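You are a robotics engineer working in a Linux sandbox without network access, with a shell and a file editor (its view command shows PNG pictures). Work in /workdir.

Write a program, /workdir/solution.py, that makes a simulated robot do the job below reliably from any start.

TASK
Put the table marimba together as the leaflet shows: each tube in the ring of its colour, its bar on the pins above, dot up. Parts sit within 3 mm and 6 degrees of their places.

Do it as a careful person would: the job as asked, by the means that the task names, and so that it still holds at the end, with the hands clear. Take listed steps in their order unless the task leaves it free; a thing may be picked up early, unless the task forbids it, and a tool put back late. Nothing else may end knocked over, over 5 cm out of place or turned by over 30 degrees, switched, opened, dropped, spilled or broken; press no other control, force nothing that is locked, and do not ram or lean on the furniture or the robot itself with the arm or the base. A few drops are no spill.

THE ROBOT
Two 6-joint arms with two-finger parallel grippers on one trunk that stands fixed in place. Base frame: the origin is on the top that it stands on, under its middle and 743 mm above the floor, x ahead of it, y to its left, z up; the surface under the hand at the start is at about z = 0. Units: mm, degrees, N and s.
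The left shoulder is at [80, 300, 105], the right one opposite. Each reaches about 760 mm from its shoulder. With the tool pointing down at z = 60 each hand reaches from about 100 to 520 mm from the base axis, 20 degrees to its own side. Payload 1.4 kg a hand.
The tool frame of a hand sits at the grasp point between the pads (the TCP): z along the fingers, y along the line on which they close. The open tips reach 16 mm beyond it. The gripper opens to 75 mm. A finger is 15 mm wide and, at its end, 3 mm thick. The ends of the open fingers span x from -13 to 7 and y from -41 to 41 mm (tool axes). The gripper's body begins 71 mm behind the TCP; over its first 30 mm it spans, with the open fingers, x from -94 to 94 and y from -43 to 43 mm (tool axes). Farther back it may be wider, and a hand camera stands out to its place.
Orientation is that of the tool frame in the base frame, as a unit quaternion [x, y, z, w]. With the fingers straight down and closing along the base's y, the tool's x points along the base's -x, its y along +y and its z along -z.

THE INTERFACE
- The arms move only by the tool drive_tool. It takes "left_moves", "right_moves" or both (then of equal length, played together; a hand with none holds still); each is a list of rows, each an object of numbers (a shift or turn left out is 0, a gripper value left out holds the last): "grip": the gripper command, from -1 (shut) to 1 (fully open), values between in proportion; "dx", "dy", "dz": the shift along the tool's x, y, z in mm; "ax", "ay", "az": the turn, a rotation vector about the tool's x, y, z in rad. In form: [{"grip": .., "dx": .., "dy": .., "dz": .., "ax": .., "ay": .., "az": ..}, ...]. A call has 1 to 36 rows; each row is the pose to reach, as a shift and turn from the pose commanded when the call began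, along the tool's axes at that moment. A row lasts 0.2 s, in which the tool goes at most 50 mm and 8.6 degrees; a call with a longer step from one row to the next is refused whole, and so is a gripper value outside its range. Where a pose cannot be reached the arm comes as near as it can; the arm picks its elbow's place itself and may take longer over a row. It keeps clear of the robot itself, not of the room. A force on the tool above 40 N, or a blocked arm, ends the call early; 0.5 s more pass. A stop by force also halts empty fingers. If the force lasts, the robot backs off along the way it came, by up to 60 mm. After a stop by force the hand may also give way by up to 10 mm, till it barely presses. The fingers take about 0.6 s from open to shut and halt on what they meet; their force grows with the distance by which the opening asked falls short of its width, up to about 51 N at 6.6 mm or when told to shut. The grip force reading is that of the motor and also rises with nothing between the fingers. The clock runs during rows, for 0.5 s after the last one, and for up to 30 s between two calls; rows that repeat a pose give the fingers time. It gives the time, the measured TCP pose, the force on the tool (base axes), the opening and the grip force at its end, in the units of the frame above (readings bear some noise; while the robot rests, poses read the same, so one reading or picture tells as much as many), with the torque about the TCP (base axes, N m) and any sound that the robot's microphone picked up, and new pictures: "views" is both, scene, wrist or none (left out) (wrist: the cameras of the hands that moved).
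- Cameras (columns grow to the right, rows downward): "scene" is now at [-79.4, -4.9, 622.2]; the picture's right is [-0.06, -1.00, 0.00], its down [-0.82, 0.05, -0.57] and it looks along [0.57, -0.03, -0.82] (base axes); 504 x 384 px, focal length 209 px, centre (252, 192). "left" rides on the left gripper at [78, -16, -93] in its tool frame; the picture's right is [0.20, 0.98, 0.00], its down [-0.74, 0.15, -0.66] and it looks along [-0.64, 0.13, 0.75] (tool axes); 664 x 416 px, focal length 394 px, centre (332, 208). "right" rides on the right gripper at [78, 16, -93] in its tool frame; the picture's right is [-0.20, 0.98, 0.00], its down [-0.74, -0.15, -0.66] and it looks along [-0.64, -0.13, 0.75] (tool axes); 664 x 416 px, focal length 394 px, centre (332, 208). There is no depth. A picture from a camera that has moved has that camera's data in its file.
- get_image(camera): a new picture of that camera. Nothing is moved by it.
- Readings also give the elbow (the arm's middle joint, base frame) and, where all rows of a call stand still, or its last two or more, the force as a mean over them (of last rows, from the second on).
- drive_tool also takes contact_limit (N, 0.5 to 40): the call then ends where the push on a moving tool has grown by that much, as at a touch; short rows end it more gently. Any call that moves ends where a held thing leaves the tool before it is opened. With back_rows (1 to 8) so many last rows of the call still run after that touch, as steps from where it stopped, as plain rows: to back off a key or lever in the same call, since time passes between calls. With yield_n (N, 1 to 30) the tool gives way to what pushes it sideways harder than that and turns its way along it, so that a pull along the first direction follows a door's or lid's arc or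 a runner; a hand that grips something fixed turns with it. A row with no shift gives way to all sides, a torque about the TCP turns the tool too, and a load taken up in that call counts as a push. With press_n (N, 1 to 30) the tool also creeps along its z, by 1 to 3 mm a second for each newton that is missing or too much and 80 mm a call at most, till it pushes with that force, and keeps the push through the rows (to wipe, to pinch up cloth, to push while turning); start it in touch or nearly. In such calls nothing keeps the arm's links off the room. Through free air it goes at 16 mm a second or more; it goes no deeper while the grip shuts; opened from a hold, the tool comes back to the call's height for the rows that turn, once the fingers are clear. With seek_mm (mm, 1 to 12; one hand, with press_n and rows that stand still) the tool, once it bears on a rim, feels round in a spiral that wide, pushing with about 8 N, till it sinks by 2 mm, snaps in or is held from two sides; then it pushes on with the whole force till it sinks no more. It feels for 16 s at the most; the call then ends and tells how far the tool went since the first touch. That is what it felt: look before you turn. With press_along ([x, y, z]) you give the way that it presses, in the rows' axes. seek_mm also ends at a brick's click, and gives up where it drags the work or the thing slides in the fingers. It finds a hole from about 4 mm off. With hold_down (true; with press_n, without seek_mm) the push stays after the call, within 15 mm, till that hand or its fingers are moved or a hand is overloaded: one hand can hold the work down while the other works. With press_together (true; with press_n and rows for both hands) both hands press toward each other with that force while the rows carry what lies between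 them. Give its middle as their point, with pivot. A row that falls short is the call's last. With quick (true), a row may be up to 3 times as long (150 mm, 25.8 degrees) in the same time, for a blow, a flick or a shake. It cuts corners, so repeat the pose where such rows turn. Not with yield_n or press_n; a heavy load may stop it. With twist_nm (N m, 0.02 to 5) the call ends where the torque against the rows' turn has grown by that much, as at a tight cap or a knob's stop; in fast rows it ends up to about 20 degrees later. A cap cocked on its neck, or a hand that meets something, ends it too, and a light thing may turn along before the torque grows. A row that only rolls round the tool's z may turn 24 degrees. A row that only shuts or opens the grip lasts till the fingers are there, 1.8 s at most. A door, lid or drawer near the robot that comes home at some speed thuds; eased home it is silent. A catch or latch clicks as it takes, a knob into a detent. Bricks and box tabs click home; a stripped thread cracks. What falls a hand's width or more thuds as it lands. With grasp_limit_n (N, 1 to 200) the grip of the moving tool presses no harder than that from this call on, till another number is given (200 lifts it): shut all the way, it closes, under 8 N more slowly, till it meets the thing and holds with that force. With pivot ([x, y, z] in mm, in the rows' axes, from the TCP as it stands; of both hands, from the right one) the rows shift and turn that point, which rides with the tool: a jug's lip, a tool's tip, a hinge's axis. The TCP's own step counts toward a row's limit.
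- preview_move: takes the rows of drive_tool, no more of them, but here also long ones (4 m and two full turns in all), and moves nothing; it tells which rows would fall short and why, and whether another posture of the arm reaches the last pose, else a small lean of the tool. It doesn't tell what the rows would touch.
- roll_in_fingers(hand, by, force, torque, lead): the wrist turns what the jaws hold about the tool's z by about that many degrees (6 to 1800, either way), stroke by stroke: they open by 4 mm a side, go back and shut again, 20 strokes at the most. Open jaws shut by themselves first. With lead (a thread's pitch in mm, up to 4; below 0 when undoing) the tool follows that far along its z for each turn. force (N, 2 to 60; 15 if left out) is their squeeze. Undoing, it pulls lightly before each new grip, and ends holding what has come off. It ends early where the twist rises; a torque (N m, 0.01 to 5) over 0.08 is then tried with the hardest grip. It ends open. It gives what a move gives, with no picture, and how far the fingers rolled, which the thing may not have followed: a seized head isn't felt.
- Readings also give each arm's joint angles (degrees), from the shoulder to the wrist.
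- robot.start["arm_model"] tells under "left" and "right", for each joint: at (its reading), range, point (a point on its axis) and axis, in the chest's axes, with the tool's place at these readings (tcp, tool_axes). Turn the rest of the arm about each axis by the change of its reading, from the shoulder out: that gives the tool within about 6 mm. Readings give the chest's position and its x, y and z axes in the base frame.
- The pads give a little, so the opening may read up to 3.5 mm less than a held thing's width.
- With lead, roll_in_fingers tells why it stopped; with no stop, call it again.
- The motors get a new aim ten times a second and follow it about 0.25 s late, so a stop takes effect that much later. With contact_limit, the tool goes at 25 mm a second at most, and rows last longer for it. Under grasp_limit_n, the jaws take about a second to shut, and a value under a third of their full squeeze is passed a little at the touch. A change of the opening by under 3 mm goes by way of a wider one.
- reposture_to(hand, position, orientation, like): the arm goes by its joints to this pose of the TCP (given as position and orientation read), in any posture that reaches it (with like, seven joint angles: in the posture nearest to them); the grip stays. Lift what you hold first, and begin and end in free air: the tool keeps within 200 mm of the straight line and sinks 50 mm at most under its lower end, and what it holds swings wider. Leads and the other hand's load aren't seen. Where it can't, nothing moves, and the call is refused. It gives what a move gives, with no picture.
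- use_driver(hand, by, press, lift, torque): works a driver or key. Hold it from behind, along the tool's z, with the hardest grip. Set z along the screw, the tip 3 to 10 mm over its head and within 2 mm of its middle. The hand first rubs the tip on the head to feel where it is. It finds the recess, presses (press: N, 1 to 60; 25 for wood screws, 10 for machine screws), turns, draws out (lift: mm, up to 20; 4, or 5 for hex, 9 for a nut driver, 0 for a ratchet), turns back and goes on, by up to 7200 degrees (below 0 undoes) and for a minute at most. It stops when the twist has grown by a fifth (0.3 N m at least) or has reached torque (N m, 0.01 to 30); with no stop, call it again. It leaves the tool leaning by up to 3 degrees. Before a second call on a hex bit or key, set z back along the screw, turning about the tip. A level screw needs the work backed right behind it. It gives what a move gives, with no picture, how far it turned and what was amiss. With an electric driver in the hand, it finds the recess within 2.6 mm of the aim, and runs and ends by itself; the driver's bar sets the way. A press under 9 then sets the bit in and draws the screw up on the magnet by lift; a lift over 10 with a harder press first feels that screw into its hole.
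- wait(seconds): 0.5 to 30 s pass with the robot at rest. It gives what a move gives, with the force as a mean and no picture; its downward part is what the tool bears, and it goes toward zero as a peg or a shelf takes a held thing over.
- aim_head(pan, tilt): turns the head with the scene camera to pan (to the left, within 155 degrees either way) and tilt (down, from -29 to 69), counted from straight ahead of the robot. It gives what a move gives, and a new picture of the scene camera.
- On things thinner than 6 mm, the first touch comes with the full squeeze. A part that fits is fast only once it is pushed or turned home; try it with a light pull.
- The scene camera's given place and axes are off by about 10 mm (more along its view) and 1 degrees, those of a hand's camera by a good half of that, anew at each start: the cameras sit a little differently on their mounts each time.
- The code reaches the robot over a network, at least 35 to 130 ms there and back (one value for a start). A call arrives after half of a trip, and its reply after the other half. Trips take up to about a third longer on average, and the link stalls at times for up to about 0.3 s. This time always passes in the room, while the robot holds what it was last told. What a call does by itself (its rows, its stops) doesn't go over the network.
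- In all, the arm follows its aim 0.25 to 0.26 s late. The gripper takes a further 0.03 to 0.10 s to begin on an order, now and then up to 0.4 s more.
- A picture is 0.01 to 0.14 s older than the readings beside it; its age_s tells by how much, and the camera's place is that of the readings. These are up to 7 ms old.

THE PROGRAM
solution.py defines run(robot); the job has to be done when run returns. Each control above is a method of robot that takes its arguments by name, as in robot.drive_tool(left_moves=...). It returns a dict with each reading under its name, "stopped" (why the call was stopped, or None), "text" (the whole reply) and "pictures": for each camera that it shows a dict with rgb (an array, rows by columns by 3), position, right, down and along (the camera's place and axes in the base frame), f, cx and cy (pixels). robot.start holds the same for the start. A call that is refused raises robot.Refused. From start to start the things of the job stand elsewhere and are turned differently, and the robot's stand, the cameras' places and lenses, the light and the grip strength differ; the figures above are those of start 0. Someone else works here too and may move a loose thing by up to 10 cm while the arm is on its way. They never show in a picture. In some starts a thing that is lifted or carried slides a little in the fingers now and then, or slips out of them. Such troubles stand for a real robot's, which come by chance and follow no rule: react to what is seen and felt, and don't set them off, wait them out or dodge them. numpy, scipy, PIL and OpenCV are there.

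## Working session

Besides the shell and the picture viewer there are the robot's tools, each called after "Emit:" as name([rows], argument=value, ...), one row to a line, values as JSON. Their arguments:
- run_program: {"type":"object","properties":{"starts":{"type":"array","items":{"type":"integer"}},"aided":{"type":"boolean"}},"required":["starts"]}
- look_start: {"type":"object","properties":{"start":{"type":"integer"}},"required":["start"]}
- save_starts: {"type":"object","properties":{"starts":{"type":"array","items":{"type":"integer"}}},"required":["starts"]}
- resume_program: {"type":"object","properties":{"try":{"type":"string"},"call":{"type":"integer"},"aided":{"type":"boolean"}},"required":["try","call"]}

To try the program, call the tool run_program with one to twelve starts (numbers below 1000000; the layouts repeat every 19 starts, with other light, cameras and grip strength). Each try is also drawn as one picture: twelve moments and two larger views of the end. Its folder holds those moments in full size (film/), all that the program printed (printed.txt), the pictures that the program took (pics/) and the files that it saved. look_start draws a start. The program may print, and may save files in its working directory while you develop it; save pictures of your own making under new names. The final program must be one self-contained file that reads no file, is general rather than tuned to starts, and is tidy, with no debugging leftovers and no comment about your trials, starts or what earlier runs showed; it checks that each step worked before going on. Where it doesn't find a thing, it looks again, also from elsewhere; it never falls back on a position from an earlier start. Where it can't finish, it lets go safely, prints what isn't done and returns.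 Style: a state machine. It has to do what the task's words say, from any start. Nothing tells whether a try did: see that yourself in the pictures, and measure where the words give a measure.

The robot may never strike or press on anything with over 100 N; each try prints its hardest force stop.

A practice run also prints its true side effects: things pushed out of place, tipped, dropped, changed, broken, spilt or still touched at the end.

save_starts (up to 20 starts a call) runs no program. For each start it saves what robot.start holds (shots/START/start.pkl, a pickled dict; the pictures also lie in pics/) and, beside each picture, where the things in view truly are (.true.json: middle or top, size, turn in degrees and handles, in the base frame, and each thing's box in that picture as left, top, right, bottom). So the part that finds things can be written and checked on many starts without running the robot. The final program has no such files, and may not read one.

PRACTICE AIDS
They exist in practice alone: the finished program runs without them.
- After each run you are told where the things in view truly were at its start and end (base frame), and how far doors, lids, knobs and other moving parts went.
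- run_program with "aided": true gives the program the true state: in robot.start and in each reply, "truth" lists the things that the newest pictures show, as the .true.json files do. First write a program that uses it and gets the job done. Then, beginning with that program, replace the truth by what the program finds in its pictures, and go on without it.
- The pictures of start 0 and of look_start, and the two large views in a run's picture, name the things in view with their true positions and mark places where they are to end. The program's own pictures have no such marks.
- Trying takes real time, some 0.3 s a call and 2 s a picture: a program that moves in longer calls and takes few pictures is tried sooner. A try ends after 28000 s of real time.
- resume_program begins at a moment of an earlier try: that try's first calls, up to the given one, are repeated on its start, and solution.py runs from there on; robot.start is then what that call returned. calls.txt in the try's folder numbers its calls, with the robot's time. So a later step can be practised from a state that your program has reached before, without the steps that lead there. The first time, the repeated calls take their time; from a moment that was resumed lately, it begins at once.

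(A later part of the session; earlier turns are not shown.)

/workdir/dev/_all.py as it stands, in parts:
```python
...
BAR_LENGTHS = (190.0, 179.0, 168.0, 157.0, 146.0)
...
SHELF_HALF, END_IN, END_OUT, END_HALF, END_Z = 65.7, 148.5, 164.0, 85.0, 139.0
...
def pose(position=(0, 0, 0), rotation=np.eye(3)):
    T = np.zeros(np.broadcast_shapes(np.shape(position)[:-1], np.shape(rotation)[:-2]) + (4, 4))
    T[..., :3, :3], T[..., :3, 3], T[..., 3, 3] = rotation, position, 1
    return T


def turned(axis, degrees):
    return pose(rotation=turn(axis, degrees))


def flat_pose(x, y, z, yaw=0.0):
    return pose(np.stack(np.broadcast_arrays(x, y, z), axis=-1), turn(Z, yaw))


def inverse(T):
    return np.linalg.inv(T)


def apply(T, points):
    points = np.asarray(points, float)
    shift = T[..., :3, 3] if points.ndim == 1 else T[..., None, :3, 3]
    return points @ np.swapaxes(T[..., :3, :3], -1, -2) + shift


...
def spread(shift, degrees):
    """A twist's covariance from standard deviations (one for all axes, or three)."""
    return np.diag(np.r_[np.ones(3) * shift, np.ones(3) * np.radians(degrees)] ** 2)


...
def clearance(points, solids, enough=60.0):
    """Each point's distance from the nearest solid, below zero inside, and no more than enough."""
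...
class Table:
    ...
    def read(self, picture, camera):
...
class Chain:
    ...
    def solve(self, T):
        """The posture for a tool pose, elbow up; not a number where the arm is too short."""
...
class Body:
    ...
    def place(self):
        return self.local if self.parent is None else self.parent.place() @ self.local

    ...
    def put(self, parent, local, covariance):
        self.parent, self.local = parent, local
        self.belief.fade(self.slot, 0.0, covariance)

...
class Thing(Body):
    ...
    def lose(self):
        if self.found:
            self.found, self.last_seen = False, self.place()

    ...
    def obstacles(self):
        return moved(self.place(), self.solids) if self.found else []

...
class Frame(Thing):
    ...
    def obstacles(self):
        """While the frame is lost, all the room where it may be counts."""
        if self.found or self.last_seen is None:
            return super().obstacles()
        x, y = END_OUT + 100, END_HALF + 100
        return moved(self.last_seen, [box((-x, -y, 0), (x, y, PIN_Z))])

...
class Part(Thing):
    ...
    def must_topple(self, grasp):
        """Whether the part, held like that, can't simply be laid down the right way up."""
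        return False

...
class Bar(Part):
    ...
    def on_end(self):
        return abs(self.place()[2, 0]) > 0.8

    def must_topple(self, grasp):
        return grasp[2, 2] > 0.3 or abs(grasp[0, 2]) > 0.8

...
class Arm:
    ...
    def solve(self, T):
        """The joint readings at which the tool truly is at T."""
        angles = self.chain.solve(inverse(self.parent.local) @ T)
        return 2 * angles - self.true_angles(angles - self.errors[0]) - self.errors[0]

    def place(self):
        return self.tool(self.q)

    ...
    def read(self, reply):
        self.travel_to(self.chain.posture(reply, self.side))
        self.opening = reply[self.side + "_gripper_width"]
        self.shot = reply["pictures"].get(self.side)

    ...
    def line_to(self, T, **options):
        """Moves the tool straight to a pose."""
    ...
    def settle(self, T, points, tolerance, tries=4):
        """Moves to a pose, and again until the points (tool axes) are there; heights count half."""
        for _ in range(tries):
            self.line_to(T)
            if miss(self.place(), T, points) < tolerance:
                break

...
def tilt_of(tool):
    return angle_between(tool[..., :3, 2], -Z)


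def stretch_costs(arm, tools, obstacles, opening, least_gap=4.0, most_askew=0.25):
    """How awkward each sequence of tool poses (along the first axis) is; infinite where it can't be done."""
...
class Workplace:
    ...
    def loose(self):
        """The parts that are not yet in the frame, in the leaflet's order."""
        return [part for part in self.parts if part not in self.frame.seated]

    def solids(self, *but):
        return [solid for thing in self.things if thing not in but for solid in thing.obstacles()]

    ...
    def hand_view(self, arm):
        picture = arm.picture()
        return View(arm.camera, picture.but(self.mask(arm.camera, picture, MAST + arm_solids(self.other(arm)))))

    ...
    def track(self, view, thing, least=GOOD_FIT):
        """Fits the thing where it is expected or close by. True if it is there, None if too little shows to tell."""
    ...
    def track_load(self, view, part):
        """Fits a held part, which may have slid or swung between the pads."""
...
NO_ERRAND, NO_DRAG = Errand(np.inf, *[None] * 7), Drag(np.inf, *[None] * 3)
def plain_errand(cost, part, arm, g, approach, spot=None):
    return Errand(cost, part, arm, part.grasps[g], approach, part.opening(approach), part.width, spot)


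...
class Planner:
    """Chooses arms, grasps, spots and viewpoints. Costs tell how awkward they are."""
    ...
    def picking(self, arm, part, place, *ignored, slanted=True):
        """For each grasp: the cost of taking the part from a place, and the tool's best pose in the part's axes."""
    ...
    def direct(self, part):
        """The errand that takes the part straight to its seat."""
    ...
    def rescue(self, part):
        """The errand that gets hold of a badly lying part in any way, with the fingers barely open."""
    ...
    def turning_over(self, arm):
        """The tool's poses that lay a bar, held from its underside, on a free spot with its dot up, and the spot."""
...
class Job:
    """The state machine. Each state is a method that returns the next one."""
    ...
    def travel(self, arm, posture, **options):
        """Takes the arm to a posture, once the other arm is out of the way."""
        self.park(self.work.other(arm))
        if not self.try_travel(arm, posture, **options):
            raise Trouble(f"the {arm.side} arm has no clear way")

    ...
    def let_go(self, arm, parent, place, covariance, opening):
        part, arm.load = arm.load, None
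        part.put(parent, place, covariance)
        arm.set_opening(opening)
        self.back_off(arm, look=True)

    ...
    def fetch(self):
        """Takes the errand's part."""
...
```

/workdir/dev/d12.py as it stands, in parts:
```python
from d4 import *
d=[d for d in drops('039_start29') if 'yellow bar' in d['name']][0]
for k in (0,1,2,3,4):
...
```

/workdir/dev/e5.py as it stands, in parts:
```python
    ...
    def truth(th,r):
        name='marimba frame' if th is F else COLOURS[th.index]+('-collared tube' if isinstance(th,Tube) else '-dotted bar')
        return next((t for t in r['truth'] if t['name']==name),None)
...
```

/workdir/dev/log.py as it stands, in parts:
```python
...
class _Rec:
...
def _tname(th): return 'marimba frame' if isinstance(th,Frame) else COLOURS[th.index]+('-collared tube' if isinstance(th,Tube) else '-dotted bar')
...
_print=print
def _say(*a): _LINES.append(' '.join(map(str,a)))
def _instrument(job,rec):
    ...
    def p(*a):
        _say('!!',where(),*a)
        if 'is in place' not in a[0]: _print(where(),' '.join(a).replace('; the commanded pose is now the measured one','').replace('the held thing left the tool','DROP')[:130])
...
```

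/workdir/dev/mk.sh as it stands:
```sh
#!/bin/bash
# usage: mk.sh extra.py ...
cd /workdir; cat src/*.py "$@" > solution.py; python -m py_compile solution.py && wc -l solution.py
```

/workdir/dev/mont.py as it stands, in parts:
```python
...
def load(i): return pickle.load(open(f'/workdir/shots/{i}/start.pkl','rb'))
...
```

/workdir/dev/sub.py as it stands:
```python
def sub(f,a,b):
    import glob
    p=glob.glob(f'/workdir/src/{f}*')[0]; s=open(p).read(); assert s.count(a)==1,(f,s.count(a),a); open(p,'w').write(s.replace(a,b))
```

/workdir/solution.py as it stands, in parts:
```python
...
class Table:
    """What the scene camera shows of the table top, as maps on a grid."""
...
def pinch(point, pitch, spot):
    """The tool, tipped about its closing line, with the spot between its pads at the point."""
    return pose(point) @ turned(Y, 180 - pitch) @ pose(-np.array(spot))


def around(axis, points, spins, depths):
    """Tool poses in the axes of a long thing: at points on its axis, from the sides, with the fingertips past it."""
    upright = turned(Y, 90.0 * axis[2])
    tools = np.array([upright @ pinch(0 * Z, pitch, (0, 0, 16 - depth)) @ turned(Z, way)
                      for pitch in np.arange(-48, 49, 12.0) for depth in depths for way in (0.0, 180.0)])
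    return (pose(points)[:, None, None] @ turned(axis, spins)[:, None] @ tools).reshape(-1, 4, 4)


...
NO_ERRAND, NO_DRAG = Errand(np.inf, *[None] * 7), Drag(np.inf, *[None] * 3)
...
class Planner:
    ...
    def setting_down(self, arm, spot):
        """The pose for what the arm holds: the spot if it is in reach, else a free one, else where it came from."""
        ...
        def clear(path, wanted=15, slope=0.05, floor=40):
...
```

```bash
cd /workdir/dev; cat > e15.py <<'EOF'

def run(robot):
    rec=_Rec(robot); job=Job(rec); _instrument(job,rec); w=job.work; pl=job.planner; rng=np.random.default_rng(1)
    w.parts=w.parts[5:]+w.parts[:5]; todo=set(w.parts[:3]); job.MOST_TROUBLES=5; ch=job.choose
    def stand():
        part=w.loose()[0]; L=BAR_LENGTHS[part.index]; s=68.; k=1/np.tan(np.radians(s))
        feet=[flat_pose(x,e*(SHELF_HALF+126*k+3),1,90*e) for e in(1,-1) for x in (20,60,100)]+[flat_pose(e*(END_OUT+139*k+3),y,1,90-90*e) for e in (1,-1) for y in(-50,0,50)]
        P=w.frame.place()@np.array(feet)@turned(Y,s)@pose((-L/2,0,15))
        P=P[clearance(apply(P,part.balls[:,:3]),w.solids(part,w.frame)).min(axis=1)>18]; best=(np.inf,); luck=rng.uniform(0,6,len(P))
        for arm in w.arms:
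            costs,ap=pl.picking(arm,part,part.place())
            for g in np.flatnonzero((part.ways[:,1]<=-24)&np.isfinite(costs)):
                at=P@part.grasps[g]
                c=stretch_costs(arm,np.array([at,at@pose(-50*Z),pose(40*Z)@at]),w.obstacles(arm,part),50,most_askew=0.5)+costs[g]+luck
                if c.min()<best[0]: best=(c.min(),arm,g,ap[g],P[c.argmin()])
        if np.isinf(best[0]): todo.discard(part); _print('cannot stand',part.name); return job.choose
        c,arm,g,ap,T=best; job.errand=plain_errand(c,part,arm,g,ap,T)
        if job.fetch().__name__=='choose': return job.choose
        todo.discard(part); w.track_load(w.hand_view(arm),part)
        job.travel(arm,arm.solve(pose(30*Z)@T@pose(20*Z)@inverse(part.local)),look=True); v=w.hand_view(arm); w.track_load(v,part); w.track(v,w.frame)
        arm.settle(pose(6*Z)@T@inverse(part.local),apply(part.local,part.keys),1.5); arm.line_to(pose(-1*Z)@T@inverse(part.local),pace=.3,touching=True)
        job.let_go(arm,None,T,spread(3,3),50); part.lose(); t=rec.truth.get(_tname(part)); print(f"STOOD {part.name} {t['centre']} tilt {t.get('tilt')}")
        return job.survey
    def choose():
        if len(w.frame.seated)>=3: _print('three seated'); return None
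        if all(t.found for t in w.things) and w.loose()[0] in todo: job.unchecked=1.0; return stand
        return ch()
    job.choose=choose
    try: job.run()
    except Exception:
        _say(_tb.format_exc()); _print(_tb.format_exc()[-900:])
    finally:
        open('trace.txt','w').write('\n'.join(_LINES)+'\n'); _pk.dump((robot.start,rec.log),open('log.pkl','wb'))
EOF
cat > q7.py <<'EOF'
from lib import *
import types
for st in (2006,2001):
  cases=[pickle.loads(b) for b in pickle.load(open(f'/tmp/paths_052_start{st}.pkl','rb'))]
  w,arm,goal,r=next(c for c in cases if c[1].load.name=='yellow bar')
  part=arm.load; pl=Planner(w); L=BAR_LENGTHS[2]; s=68.; k=1/np.tan(np.radians(s))
  feet=[flat_pose(x,e*(SHELF_HALF+126*k),0,90*e) for e in(1,-1) for x in (20,100)]+[flat_pose(e*(END_OUT+139*k),y,0,90-90*e) for e in (1,-1) for y in(0,)]
  for T in w.frame.place()@np.array(feet)@turned(Y,s)@pose((-L/2,0,15)):
    for flip in (0,1):
        for a in w.arms: a.load=None; a.q=a.PARKED.copy()
        part.put(None,T@(pose(-15*Z)@turned(X,180.) if flip else np.eye(4)),spread(1,1))
        d=pl.direct(part); e=pl.rescue(part); msg=''
        if e.arm:
            a=e.arm; a.q=a.solve(pose(30*Z)@part.place()@e.approach); a.opening=34.5; tl=tilt_of(part.place()@e.grasp)
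            part.put(a,inverse(e.grasp),spread(1,1)); a.load=part
            msg=f'{a.side} at {e.grasp[:3,3]} z {e.grasp[:3,2]} w {e.width:.0f} tilt {tl:.0f} topple {part.must_topple(e.grasp)} {pl.turning_over(a)[0] is not None}'
        print(st,T[:2,3].round(),flip,round(d.cost,1),round(e.cost,1),msg)
EOF
timeout 200 python q7.py
```

```text
2006 [422.  30.] 0 inf 51.7 left at [-75.    0.   -7.5] z [1. 0. 0.] w 36 tilt 22 topple True True
2006 [422.  30.] 1 inf 51.7 left at [-75.    0.   -7.5] z [1. 0. 0.] w 36 tilt 22 topple True True
2006 [406. -48.] 0 inf 50.4 left at [-74.89   0.    -8.54] z [0.98 0.   0.21] w 36 tilt 34 topple True True
2006 [406. -48.] 1 inf 50.4 left at [-74.89   0.    -6.46] z [ 0.98  0.   -0.21] w 36 tilt 34 topple True True
2006 [227.  69.] 0 8.9 56.9 left at [-73.35   0.    -3.78] z [ 0.67  0.   -0.74] w 36 tilt 26 topple False True
2006 [227.  69.] 1 inf 56.9 left at [-73.35   0.   -11.22] z [0.67 0.   0.74] w 36 tilt 26 topple True True
2006 [212.  -9.] 0 7.8 57.9 left at [-73.35   0.    -3.78] z [ 0.67  0.   -0.74] w 36 tilt 26 topple False True
2006 [212.  -9.] 1 inf 57.9 left at [-73.35   0.   -11.22] z [0.67 0.   0.74] w 36 tilt 26 topple True True
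2006 [ 289. -129.] 0 inf 51.5 left at [-74.89   0.    -8.54] z [0.98 0.   0.21] w 36 tilt 34 topple True True
2006 [ 289. -129.] 1 inf 51.5 left at [-74.89   0.    -6.46] z [ 0.98  0.   -0.21] w 36 tilt 34 topple True True
2006 [368. 268.] 0 12.8 72.6 left at [-38.92   2.08   0.26] z [ 0.74 -0.17 -0.65] w 39 tilt 21 topple False True
2006 [368. 268.] 1 inf 72.6 left at [-38.92  -2.08 -15.26] z [0.74 0.17 0.65] w 39 tilt 21 topple True True
2001 [304. -51.] 0 10.9 51.1 left at [-75.    0.   -7.5] z [1. 0. 0.] w 36 tilt 22 topple True True
2001 [304. -51.] 1 inf 51.1 left at [-75.    0.   -7.5] z [1. 0. 0.] w 36 tilt 22 topple True False
2001 [224. -48.] 0 15.7 48.9 left at [-75.    0.   -7.5] z [1. 0. 0.] w 36 tilt 22 topple True True
2001 [224. -48.] 1 inf 48.9 left at [-75.    0.   -7.5] z [1. 0. 0.] w 36 tilt 22 topple True False
2001 [313. 146.] 0 7.6 52.2 right at [-74.89   0.    -8.54] z [0.98 0.   0.21] w 36 tilt 34 topple True True
2001 [313. 146.] 1 inf 52.2 right at [-74.89   0.    -6.46] z [ 0.98  0.   -0.21] w 36 tilt 34 topple True True
2001 [233. 150.] 0 7.7 50.3 right at [-74.89   0.    -8.54] z [0.98 0.   0.21] w 36 tilt 34 topple True True
2001 [233. 150.] 1 inf 50.3 right at [-74.89   0.    -6.46] z [ 0.98  0.   -0.21] w 36 tilt 34 topple True True
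2001 [126.  56.] 0 14.7 64.0 left at [-38.92   0.     0.53] z [ 0.74  0.   -0.67] w 36 tilt 20 topple False False
2001 [126.  56.] 1 inf 64.0 left at [-38.92  -0.   -15.53] z [0.74 0.   0.67] w 36 tilt 20 topple True True
2001 [531.  38.] 0 inf 51.4 left at [-74.89   0.    -8.54] z [0.98 0.   0.21] w 36 tilt 34 topple True True
2001 [531.  38.] 1 inf 51.4 left at [-74.89   0.    -6.46] z [ 0.98  0.   -0.21] w 36 tilt 34 topple True True
```

```bash
cd /workdir/dev; python - <<'EOF'
s=open('e15.py').read()
s=s.replace("    job.choose=choose\n","""    job.choose=choose; d0,r0=pl.direct,pl.relay
    pl.direct=lambda p: NO_ERRAND if p.on_end() and p.index!=1 else d0(p)
    pl.relay=lambda p,*a: NO_ERRAND if isinstance(p,Bar) and p.on_end() and p.index!=1 else r0(p,*a)
    pl.make_room=lambda p: NO_ERRAND
""").replace("job.MOST_TROUBLES=5","job.MOST_TROUBLES=3")
open('e15.py','w').write(s)
EOF
./mk.sh dev/log.py dev/e15.py
```

```text
2634 solution.py
```

Emit:
run_program(starts=[2001,2002,2004,2006], aided=true)

```text
start 2001: the program ran to its end; ended at 486 s after 143 calls; force stops 0; side effects: none; picture: runs/054_start2001/film.png
truly, at the start (base frame, mm): marimba frame middle [329.0, 47.0, 81.0], turned 177.0 degrees; red-collared tube middle [95.0, 151.0, 53.0], turned 128.0 degrees; red-dotted bar middle [298.0, -287.0, 8.0], turned 102.0 degrees; orange-collared tube middle [496.0, -119.0, 47.0], turned 76.0 degrees; orange-dotted bar middle [273.0, 201.0, 8.0], turned -88.0 degrees; yellow-collared tube middle [164.0, 428.0, 40.0], turned 80.0 degrees; yellow-dotted bar middle [254.0, -393.0, 8.0], turned -90.0 degrees; green-collared tube middle [532.0, 194.0, 35.0], turned -152.0 degrees; green-dotted bar middle [258.0,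 -151.0, 8.0], turned 1.0 degrees; blue-collared tube middle [358.0, -105.0, 31.0], turned 92.0 degrees; blue-dotted bar middle [269.0, 332.0, 8.0], turned 70.0 degrees; beeswax tin lid middle [660.0, -240.0, 27.0], turned -90.0 degrees; leaflet middle [685.0, 334.0, 133.0], turned -86.0 degrees; beeswax tin middle [660.0, -240.0, 15.0], turned -90.0 degrees; marimba mallet middle [640.0, -420.0, 11.0], turned -86.0 degrees
truly, at the end (base frame, mm): marimba frame middle [329.0, 47.0, 81.0], turned 177.0 degrees; red-collared tube middle [95.0, 151.0, 53.0], turned 128.0 degrees; red-dotted bar middle [441.0, 42.0, 149.0], turned 177.0 degrees; orange-collared tube middle [496.0, -119.0, 47.0], turned 76.0 degrees; orange-dotted bar middle [384.0, 45.0, 149.0], turned 177.0 degrees; yellow-collared tube middle [164.0, 428.0, 40.0], turned 80.0 degrees; yellow-dotted bar middle [329.0, 47.0, 149.0], turned -3.0 degrees; green-collared tube middle [532.0, 194.0, 35.0], turned -152.0 degrees; green-dotted bar middle [258.0, -151.0, 8.0], turned 1.0 degrees; blue-collared tube middle [358.0, -105.0, 31.0], turned 92.0 degrees; blue-dotted bar middle [269.0, 332.0, 8.0], turned 70.0 degrees
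cannot stand red bar
[69 219s] STOOD orange bar [270.0, 143.0, 87.0] tilt 71
cannot stand yellow bar
three seated

start 2002: the program ran to its end; ended at 571 s after 204 calls; force stops 0; side effects: none; picture: runs/054_start2002/film.png
truly, at the start (base frame, mm): marimba frame middle [306.0, 0.0, 81.0], turned 104.0 degrees; red-collared tube middle [468.0, 258.0, 53.0], turned 166.0 degrees; red-dotted bar middle [498.0, -1.0, 8.0], turned -171.0 degrees; orange-dotted bar middle [302.0, 238.0, 8.0], turned -90.0 degrees; yellow-collared tube middle [482.0, 376.0, 40.0], turned -102.0 degrees; yellow-dotted bar middle [423.0, -359.0, 8.0], turned -75.0 degrees; green-dotted bar middle [77.0, -161.0, 8.0], turned 86.0 degrees; blue-collared tube middle [278.0, -257.0, 31.0], turned 34.0 degrees; blue-dotted bar middle [310.0, 353.0, 8.0], turned 80.0 degrees; leaflet middle [663.0, 294.0, 133.0], turned -86.0 degrees; beeswax tin lid middle [660.0, -240.0, 27.0], turned -90.0 degrees; beeswax tin middle [660.0, -240.0, 15.0], turned -90.0 degrees; marimba mallet middle [640.0, -420.0, 11.0], turned -86.0 degrees; marimba mallet middle [640.0, -470.0, 11.0], turned -95.0 degrees
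truly, at the end (base frame, mm): marimba frame middle [306.0, 0.0, 81.0], turned 104.0 degrees; red-collared tube middle [468.0, 258.0, 53.0], turned 166.0 degrees; red-dotted bar middle [334.0, -108.0, 149.0], turned -77.0 degrees; orange-dotted bar middle [320.0, -54.0, 149.0], turned -76.0 degrees; yellow-collared tube middle [482.0, 376.0, 40.0], turned -102.0 degrees; yellow-dotted bar middle [306.0, 1.0, 149.0], turned -76.0 degrees; green-collared tube middle [314.0, 476.0, 35.0], turned -25.0 degrees; green-dotted bar middle [77.0, -161.0, 8.0], turned 86.0 degrees; blue-collared tube middle [278.0, -257.0, 31.0], turned 34.0 degrees; blue-dotted bar middle [310.0, 353.0, 8.0], turned 80.0 degrees
[40 152s] STOOD red bar [196.0, 76.0, 90.0] tilt 67
[93 285s] STOOD orange bar [204.0, 35.0, 85.0] tilt 67
[156 442s] STOOD yellow bar [191.0, 74.0, 80.0] tilt 66
three seated

start 2004: the program ran to its end; ended at 460 s after 145 calls; force stops 0; side effects: none; picture: runs/054_start2004/film.png
truly, at the start (base frame, mm): marimba frame middle [251.0, 77.0, 81.0], turned 175.0 degrees; red-dotted bar middle [377.0, -227.0, 8.0], turned 79.0 degrees; orange-collared tube middle [143.0, -86.0, 47.0], turned -134.0 degrees; orange-dotted bar middle [242.0, 222.0, 8.0], turned -97.0 degrees; yellow-collared tube middle [121.0, 524.0, 40.0], turned -112.0 degrees; yellow-dotted bar middle [342.0, -351.0, 8.0], turned -107.0 degrees; green-dotted bar middle [190.0, -367.0, 8.0], turned -3.0 degrees; blue-collared tube middle [379.0, -473.0, 31.0], turned -62.0 degrees; blue-dotted bar middle [269.0, 335.0, 8.0], turned 61.0 degrees; leaflet middle [602.0, 420.0, 133.0], turned -99.0 degrees; beeswax tin lid middle [610.0, -190.0, 27.0], turned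 -90.0 degrees; beeswax tin middle [610.0, -190.0, 15.0], turned -90.0 degrees; marimba mallet middle [590.0, -370.0, 11.0], turned -86.0 degrees; marimba mallet middle [590.0, -420.0, 11.0], turned -95.0 degrees
truly, at the end (base frame, mm): marimba frame middle [251.0, 77.0, 81.0], turned 175.0 degrees; red-collared tube middle [155.0, 379.0, 53.0], turned 56.0 degrees; red-dotted bar middle [363.0, 68.0, 149.0], turned 175.0 degrees; orange-collared tube middle [143.0, -86.0, 47.0], turned -134.0 degrees; orange-dotted bar middle [307.0, 73.0, 149.0], turned 175.0 degrees; yellow-collared tube middle [121.0, 524.0, 40.0], turned -112.0 degrees; yellow-dotted bar middle [250.0, 77.0, 149.0], turned -5.0 degrees; green-collared tube middle [256.0, 438.0, 35.0], turned -49.0 degrees; green-dotted bar middle [190.0, -367.0, 8.0], turned -3.0 degrees; blue-collared tube middle [379.0, -473.0, 31.0], turned -62.0 degrees; blue-dotted bar middle [269.0, 335.0, 8.0], turned 61.0 degrees; leaflet middle [602.0, 420.0, 133.0], turned -99.0 degrees
cannot stand red bar
[64 204s] STOOD orange bar [240.0, 172.0, 87.0] tilt 70
[89 352s] choose: no hand can take the orange bar to its place
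cannot stand yellow bar
three seated

start 2006: the program ran to its end; ended at 2776 s after 1326 calls; force stops 0; side effects: none; picture: runs/054_start2006/film.png
truly, at the start (base frame, mm): marimba frame middle [318.0, 67.0, 81.0], turned -101.0 degrees; red-dotted bar middle [520.0, -28.0, 8.0], turned -25.0 degrees; orange-collared tube middle [323.0, -231.0, 47.0], turned 118.0 degrees; orange-dotted bar middle [446.0, 364.0, 8.0], turned -93.0 degrees; yellow-collared tube middle [165.0, 269.0, 40.0], turned 25.0 degrees; yellow-dotted bar middle [77.0, -134.0, 8.0], turned -41.0 degrees; green-collared tube middle [284.0, 300.0, 35.0], turned 70.0 degrees; green-dotted bar middle [287.0, -147.0, 8.0], turned -86.0 degrees; blue-collared tube middle [203.0, -376.0, 31.0], turned 105.0 degrees; blue-dotted bar middle [155.0, 440.0, 8.0], turned -176.0 degrees; leaflet middle [685.0, 422.0, 133.0], turned -85.0 degrees; marimba mallet middle [640.0, -320.0, 11.0], turned -86.0 degrees; beeswax tin lid middle [660.0, -140.0, 27.0], turned -90.0 degrees; beeswax tin middle [660.0, -140.0, 15.0], turned -90.0 degrees; marimba mallet middle [640.0, -370.0, 11.0], turned -95.0 degrees
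truly, at the end (base frame, mm): marimba frame middle [318.0, 67.0, 81.0], turned -101.0 degrees; red-collared tube middle [229.0, 430.0, 53.0], turned 11.0 degrees; red-dotted bar middle [341.0, 176.0, 149.0], turned -101.0 degrees; orange-collared tube middle [323.0, -231.0, 47.0], turned 118.0 degrees; orange-dotted bar middle [328.0, 121.0, 149.0], turned -101.0 degrees; yellow-collared tube middle [165.0, 269.0, 40.0], turned 25.0 degrees; yellow-dotted bar middle [202.0, 9.0, 79.0], turned -102.0 degrees; green-collared tube middle [284.0, 300.0, 35.0], turned 70.0 degrees; green-dotted bar middle [287.0, -147.0, 8.0], turned -86.0 degrees; blue-collared tube middle [203.0, -376.0, 31.0], turned 105.0 degrees; blue-dotted bar middle [155.0, 440.0, 8.0], turned -176.0 degrees
[36 132s] STOOD red bar [207.0, -12.0, 91.0] tilt 69
[87 254s] STOOD orange bar [214.0, 25.0, 87.0] tilt 70
[135 384s] STOOD yellow bar [204.0, -14.0, 81.0] tilt 70
slid yellow bar 2mm 4deg True
slid yellow bar 1mm 3deg True
slid yellow bar 0mm 3deg True
slid yellow bar 1mm 3deg True
slid yellow bar 1mm 4deg True
slid yellow bar 2mm 4deg True
slid yellow bar 1mm 3deg True
slid yellow bar 1mm 3deg True
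slid yellow bar 2mm 3deg True
slid yellow bar 2mm 3deg True
slid yellow bar 2mm 3deg True
slid yellow bar 1mm 3deg True
[1326 2776s] Not in place: yellow bar, green bar, blue bar, red tube, orange tube, yellow tube, green tube, blue tube
```

```bash
cd /workdir; dev/mk.sh; for s in 2001 2002 2004 2006; do echo == $s; grep -v " track \|choose\|survey" runs/054_start$s/trace.txt | sed -n '/STOOD/,$p' | cut -c1-130; done
```

```text
2527 solution.py
== 2001
!! [69 219s] STOOD orange bar [270.0, 143.0, 87.0] tilt 71
[71 226s] search
     [96 387s] FOUND orange bar q 0.94 s 112 err [-2.3 -0.8 -0.6] yaw 0.1
      cpu 45
[96 387s] fetch orange bar left cost 8.5 pitch 30 seat
[106 415s] seat
[120 441s] verify
!! [120 441s] The orange bar is in place.
[120 441s] fetch yellow bar right cost 6.2 pitch 25 seat
[129 462s] seat
[143 486s] verify
!! [143 486s] The yellow bar is in place.
== 2002
!! [40 152s] STOOD red bar [196.0, 76.0, 90.0] tilt 67
[43 163s] search
     [48 182s] FOUND red bar q 0.97 s 100 err [ 7.1 -1.4  1.3] yaw 0.3
[50 189s] fetch red bar right cost 61.5 pitch 36 seat
[62 216s] seat
[73 239s] verify
!! [73 239s] The red bar is in place.
[73 239s] fetch orange bar left cost 6.3 pitch 35 spot [201.  35.]
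!! [93 285s] STOOD orange bar [204.0, 35.0, 85.0] tilt 67
[96 295s] search
     [102 328s] FOUND orange bar q 0.95 s 73 err [4.5 1.9 2.9] yaw 0.4
      cpu 15
[102 328s] fetch orange bar right cost 8.8 pitch 35 seat
[115 363s] seat
[139 402s] verify
!! [139 402s] The orange bar is in place.
[139 402s] fetch yellow bar right cost 5.7 pitch 35 spot [189.  72.]
!! [156 442s] STOOD yellow bar [191.0, 74.0, 80.0] tilt 66
[159 454s] search
     [163 475s] FOUND yellow bar q 1.00 s 57 err [ 8.1  3.7 -3.7] yaw 1.4
[165 483s] fetch yellow bar right cost 63.8 pitch 36 seat
[176 507s] seat
[176 507s] set_down
[184 530s] fetch yellow bar right cost 4.5 pitch 20 seat
[193 551s] seat
[204 571s] verify
!! [204 571s] The yellow bar is in place.
== 2004
!! [64 204s] STOOD orange bar [240.0, 172.0, 87.0] tilt 70
[66 211s] search
     [87 341s] FOUND orange bar q 1.00 s 25 err [-25.4 -94.8 -66.1] yaw -89.1
      cpu 33
[89 352s] recover
[90 354s] search
     [93 363s] FOUND orange bar q 0.89 s 58 err [-2.9  1.3  4.5] yaw -0.4
[93 363s] fetch orange bar left cost 9.4 pitch 25 seat
[103 384s] seat
[123 417s] verify
!! [123 417s] The orange bar is in place.
[123 417s] fetch yellow bar right cost 4.3 pitch 20 seat
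[132 437s] seat
[145 460s] verify
!! [145 460s] The yellow bar is in place.
== 2006
!! [36 132s] STOOD red bar [207.0, -12.0, 91.0] tilt 69
[39 143s] search
     [43 156s] FOUND red bar q 0.96 s 78 err [10.4  2.4  5.1] yaw 0.8
[45 164s] fetch red bar left cost 59.5 pitch 36 seat
[56 190s] seat
[69 216s] verify
!! [69 216s] The red bar is in place.
[69 216s] fetch orange bar left cost 8.2 pitch 25 spot [219.  30.]
!! [87 254s] STOOD orange bar [214.0, 25.0, 87.0] tilt 70
[90 265s] search
     [95 290s] FOUND orange bar q 0.91 s 83 err [15.   2.2 -4. ] yaw 0.0
[95 290s] fetch orange bar left cost 8.7 pitch 35 seat
[107 325s] seat
[117 346s] verify
!! [117 346s] The orange bar is in place.
[117 346s] fetch yellow bar left cost 6.1 pitch 30 spot [212.  -5.]
!! [135 384s] STOOD yellow bar [204.0, -14.0, 81.0] tilt 70
[138 396s] search
     [143 413s] FOUND yellow bar q 0.97 s 105 err [12.7  6.8  1.4] yaw 0.5
[145 421s] fetch yellow bar left cost 57.4 pitch 42 seat
[154 442s] seat
[154 442s] set_down
[163 458s] fetch yellow bar left cost 57.1 pitch 42 seat
[173 480s] seat
[173 480s] set_down
[182 496s] fetch yellow bar left cost 57.2 pitch 42 seat
[191 517s] seat
[191 517s] set_down
[200 533s] fetch yellow bar left cost 57.2 pitch 42 seat
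[209 553s] seat
[209 553s] set_down
!! [210 553s] SLID yellow bar 2.1 mm 3.6 deg True
[218 569s] fetch yellow bar left cost 57.2 pitch 42 seat
[227 589s] seat
[227 589s] set_down
!! [228 589s] SLID yellow bar 0.9 mm 3.1 deg True
[237 607s] fetch yellow bar left cost 57.2 pitch 42 seat
[248 630s] seat
[248 630s] set_down
[257 646s] fetch yellow bar left cost 57.2 pitch 42 seat
[267 668s] seat
[267 668s] set_down
!! [268 668s] SLID yellow bar 0.4 mm 3.3 deg True
[276 685s] fetch yellow bar left cost 57.1 pitch 42 seat
[285 705s] seat
[285 705s] set_down
[296 724s] fetch yellow bar left cost 57.3 pitch 42 seat
[305 744s] seat
[305 744s] set_down
[315 762s] fetch yellow bar left cost 57.3 pitch 42 seat
[325 784s] seat
[325 784s] set_down
[335 802s] fetch yellow bar left cost 57.2 pitch 42 seat
[346 825s] seat
[346 825s] set_down
[355 842s] fetch yellow bar left cost 57.3 pitch 42 seat
[365 863s] seat
[365 863s] set_down
[374 880s] fetch yellow bar left cost 57.0 pitch 42 seat
[384 901s] seat
[384 901s] set_down
!! [385 901s] SLID yellow bar 1.5 mm 3.2 deg True
[394 919s] fetch yellow bar left cost 56.9 pitch 42 seat
[403 939s] seat
[403 939s] set_down
!! [404 939s] SLID yellow bar 1.1 mm 3.5 deg True
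[412 956s] fetch yellow bar left cost 57.2 pitch 42 seat
[422 978s] seat
[422 978s] set_down
[432 996s] fetch yellow bar left cost 57.1 pitch 42 seat
[442 1018s] seat
[442 1018s] set_down
!! [443 1018s] SLID yellow bar 2.3 mm 3.9 deg True
[452 1036s] fetch yellow bar left cost 57.2 pitch 42 seat
[461 1056s] seat
[461 1056s] set_down
!! [462 1056s] SLID yellow bar 0.9 mm 3.0 deg True
[471 1074s] fetch yellow bar left cost 57.0 pitch 42 seat
[481 1096s] seat
[481 1096s] set_down
[490 1112s] fetch yellow bar left cost 56.9 pitch 42 seat
[499 1133s] seat
[499 1133s] set_down
[508 1150s] fetch yellow bar left cost 56.8 pitch 42 seat
[519 1173s] seat
[519 1173s] set_down
[529 1191s] fetch yellow bar left cost 56.9 pitch 42 seat
[538 1212s] seat
[538 1212s] set_down
!! [539 1212s] SLID yellow bar 1.1 mm 3.3 deg True
[547 1228s] fetch yellow bar left cost 57.0 pitch 42 seat
[556 1249s] seat
[556 1249s] set_down
[565 1265s] fetch yellow bar left cost 57.0 pitch 42 seat
[575 1286s] seat
[575 1286s] set_down
[584 1302s] fetch yellow bar left cost 57.0 pitch 42 seat
[594 1325s] seat
[594 1325s] set_down
[603 1341s] fetch yellow bar left cost 57.1 pitch 42 seat
[612 1362s] seat
[612 1362s] set_down
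[623 1381s] fetch yellow bar left cost 58.0 pitch 42 seat
[633 1402s] seat
[633 1402s] set_down
[645 1423s] fetch yellow bar left cost 58.0 pitch 42 seat
[655 1444s] seat
[655 1444s] set_down
[664 1460s] fetch yellow bar left cost 58.0 pitch 42 seat
[674 1482s] seat
[674 1482s] set_down
!! [675 1482s] SLID yellow bar 2.3 mm 3.3 deg True
[683 1498s] fetch yellow bar left cost 57.7 pitch 42 seat
[692 1518s] seat
[692 1518s] set_down
[701 1534s] fetch yellow bar left cost 57.7 pitch 42 seat
[712 1557s] seat
[712 1557s] set_down
[723 1576s] fetch yellow bar left cost 57.7 pitch 42 seat
[734 1599s] seat
[734 1599s] set_down
!! [735 1599s] SLID yellow bar 1.7 mm 3.1 deg True
[746 1620s] fetch yellow bar left cost 57.8 pitch 42 seat
[755 1640s] seat
[755 1640s] set_down
[764 1656s] fetch yellow bar left cost 57.7 pitch 42 seat
[773 1676s] seat
[773 1676s] set_down
[785 1697s] fetch yellow bar left cost 57.7 pitch 42 seat
[794 1717s] seat
[794 1717s] set_down
[803 1733s] fetch yellow bar left cost 57.5 pitch 42 seat
[812 1753s] seat
[812 1753s] set_down
[822 1771s] fetch yellow bar left cost 57.6 pitch 42 seat
[831 1792s] seat
[831 1792s] set_down
[840 1808s] fetch yellow bar left cost 57.5 pitch 42 seat
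[851 1831s] seat
[851 1831s] set_down
[860 1848s] fetch yellow bar left cost 57.6 pitch 42 seat
[870 1869s] seat
[870 1869s] set_down
[879 1885s] fetch yellow bar left cost 57.4 pitch 42 seat
[890 1909s] seat
[890 1909s] set_down
!! [891 1909s] SLID yellow bar 2.2 mm 3.2 deg True
[899 1925s] fetch yellow bar left cost 57.6 pitch 42 seat
[908 1945s] seat
[908 1945s] set_down
[917 1962s] fetch yellow bar left cost 57.6 pitch 42 seat
[926 1982s] seat
[926 1982s] set_down
[936 2000s] fetch yellow bar left cost 57.3 pitch 42 seat
[945 2020s] seat
[945 2020s] set_down
[955 2038s] fetch yellow bar left cost 57.2 pitch 42 seat
[966 2062s] seat
[966 2062s] set_down
[976 2079s] fetch yellow bar left cost 57.2 pitch 42 seat
[985 2099s] seat
[985 2099s] set_down
[997 2120s] fetch yellow bar left cost 57.2 pitch 42 seat
[1006 2141s] seat
[1006 2141s] set_down
[1018 2161s] fetch yellow bar left cost 57.1 pitch 42 seat
[1028 2183s] seat
[1028 2183s] set_down
[1037 2199s] fetch yellow bar left cost 57.2 pitch 42 seat
[1046 2219s] seat
[1046 2219s] set_down
[1056 2237s] fetch yellow bar left cost 57.3 pitch 42 seat
[1065 2257s] seat
[1065 2257s] set_down
[1074 2273s] fetch yellow bar left cost 57.3 pitch 42 seat
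[1085 2297s] seat
[1085 2297s] set_down
[1095 2314s] fetch yellow bar left cost 57.3 pitch 42 seat
[1104 2334s] seat
[1104 2334s] set_down
[1114 2352s] fetch yellow bar left cost 57.3 pitch 42 seat
[1123 2373s] seat
[1123 2373s] set_down
[1132 2389s] fetch yellow bar left cost 57.1 pitch 42 seat
[1141 2410s] seat
[1141 2410s] set_down
[1150 2426s] fetch yellow bar left cost 57.1 pitch 42 seat
[1161 2450s] seat
[1161 2450s] set_down
[1170 2467s] fetch yellow bar left cost 57.9 pitch 42 seat
[1180 2488s] seat
[1180 2488s] set_down
[1190 2506s] fetch yellow bar left cost 57.9 pitch 42 seat
[1199 2526s] seat
[1199 2526s] set_down
[1208 2542s] fetch yellow bar left cost 57.7 pitch 42 seat
[1217 2562s] seat
[1217 2562s] set_down
[1226 2578s] fetch yellow bar left cost 57.8 pitch 42 seat
[1236 2600s] seat
[1236 2600s] set_down
!! [1237 2600s] SLID yellow bar 1.2 mm 3.3 deg True
[1246 2619s] fetch yellow bar left cost 57.9 pitch 42 seat
[1256 2640s] seat
[1256 2640s] set_down
[1265 2656s] fetch yellow bar left cost 57.8 pitch 42 seat
[1276 2679s] seat
[1276 2679s] set_down
[1285 2696s] fetch yellow bar left cost 57.8 pitch 42 seat
[1297 2720s] seat
[1297 2720s] set_down
[1307 2737s] fetch yellow bar left cost 57.8 pitch 42 seat
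[1317 2760s] seat
[1317 2760s] set_down
[1326 2776s] recover
!! [1326 2776s] Not in place: yellow bar, green bar, blue bar, red tube, orange tube, yellow tube, green tube, blue tube
```

```bash
cd /workdir/dev; cat > ed.py <<'EOF'
from sub import sub
sub('47','''            yield tip @ around(X, [0 * Z], (0.0,), (11, 16)), self.width
''','''            grasps = tip @ around(X, [0 * Z], (0.0,), (11, 16))
            yield np.array([grasp for grasp in grasps if self.must_topple(grasp)]), self.width
''')
sub('65','''        if not np.isfinite(costs).any():
            return part.last_seen
''','''        if not np.isfinite(costs).any():
            self.snags.append(part.last_seen @ inverse(part.local))
            return part.last_seen
''')
sub('65','''a bar, held from its underside, on a free spot''','''a bar, held by one end, on a free spot''')
sub('70','''    MOST_STEPS, MOST_TROUBLES = 400, 20
''','''    MOST_STEPS, MOST_TROUBLES, MOST_SEARCHES = 300, 20, 9
''')
sub('70','''        self.errand, self.drag, self.calibrated, self.unchecked = NO_ERRAND, NO_DRAG, False, 1.0
''','''        self.errand, self.drag, self.calibrated = NO_ERRAND, NO_DRAG, False
        self.unchecked, self.searches = 1.0, 0
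''')
sub('70','''        work = self.work
        points = np.r_[Table.GRID''','''        work = self.work
        self.searches += 1
        if self.searches > self.MOST_SEARCHES:
            return self.give_up
        points = np.r_[Table.GRID''')
sub('70','''        self.unchecked = 1.0
''','''        self.unchecked, self.searches = 1.0, 0
''')
EOF
python ed.py && ./mk.sh && python unused.py; awk 'length>120{print FILENAME":"FNR": "$0}' ../src/*.py
echo "most states in a run:"; for d in ../runs/048* ../runs/049* ../runs/052*; do grep -c '^\[' $d/trace.txt; done | sort -n | tr '\n' ' '
cat >> q7.py <<'EOF'
        if e.arm and not part.must_topple(e.grasp):
            part.last_seen=T; P=pl.setting_down(a,None); print('     lay',P is not T,len(pl.snags)); pl.snags.clear()
a.load=part; part.put(a,inverse(pinch((-70,0,-7.5),90,0*Z)),spread(1,1)); part.last_seen=T; print('fallback',pl.setting_down(a,None) is T,len(pl.snags))
EOF
timeout 100 python q7.py | cut -c1-130 | grep -B1 "lay\|fallback"; grep -n "open(\|pickle\|truth\|_say" ../solution.py; diff <(cat src_050/*.py) ../solution.py | grep -c '^[<>]'
```

```text
2533 solution.py
arg shows_its_colour picture 1070
arg shows_its_colour T 1070
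arg must_topple grasp 1137
arg opening approach 1168
most states in a run:
48 48 48 48 53 55 56 57 57 62 62 63 63 64 71 72 74 78 78 85 98 107 131 153 161 214 2006 [227.  69.] 0 8.9 57.2 left at [-68.92   0.     0.53] z [ 0.74  0.   -0.67] w 36 tilt 20 topple False True
     lay False 1
--
2006 [212.  -9.] 0 7.8 60.2 left at [-67.05   0.     2.21] z [ 0.59  0.   -0.81] w 36 tilt 32 topple False True
     lay True 0
--
2006 [368. 268.] 0 12.8 72.6 left at [-38.92   2.08   0.26] z [ 0.74 -0.17 -0.65] w 39 tilt 21 topple False True
     lay True 0
--
2001 [126.  56.] 0 14.7 64.0 left at [-38.92   0.     0.53] z [ 0.74  0.   -0.67] w 36 tilt 20 topple False False
     lay False 1
--
2001 [531.  38.] 1 inf 51.4 left at [-74.89   0.    -6.46] z [ 0.98  0.   -0.21] w 36 tilt 34 topple True True
fallback True 1
103
```

```bash
cd /workdir; wc -l solution.py; python -c "import ast;ast.parse(open('solution.py').read())"; grep -n "open(\|pickle\|truth\|imwrite" solution.py | head; md5sum solution.py dev/solution_050.py; cp solution.py dev/solution_055.py
```

```text
2533 solution.py
853844967a58ac4131736dde414acfe2  solution.py
2783ac0a43adc29bbe7f6fc11b7d5e0c  dev/solution_050.py
```

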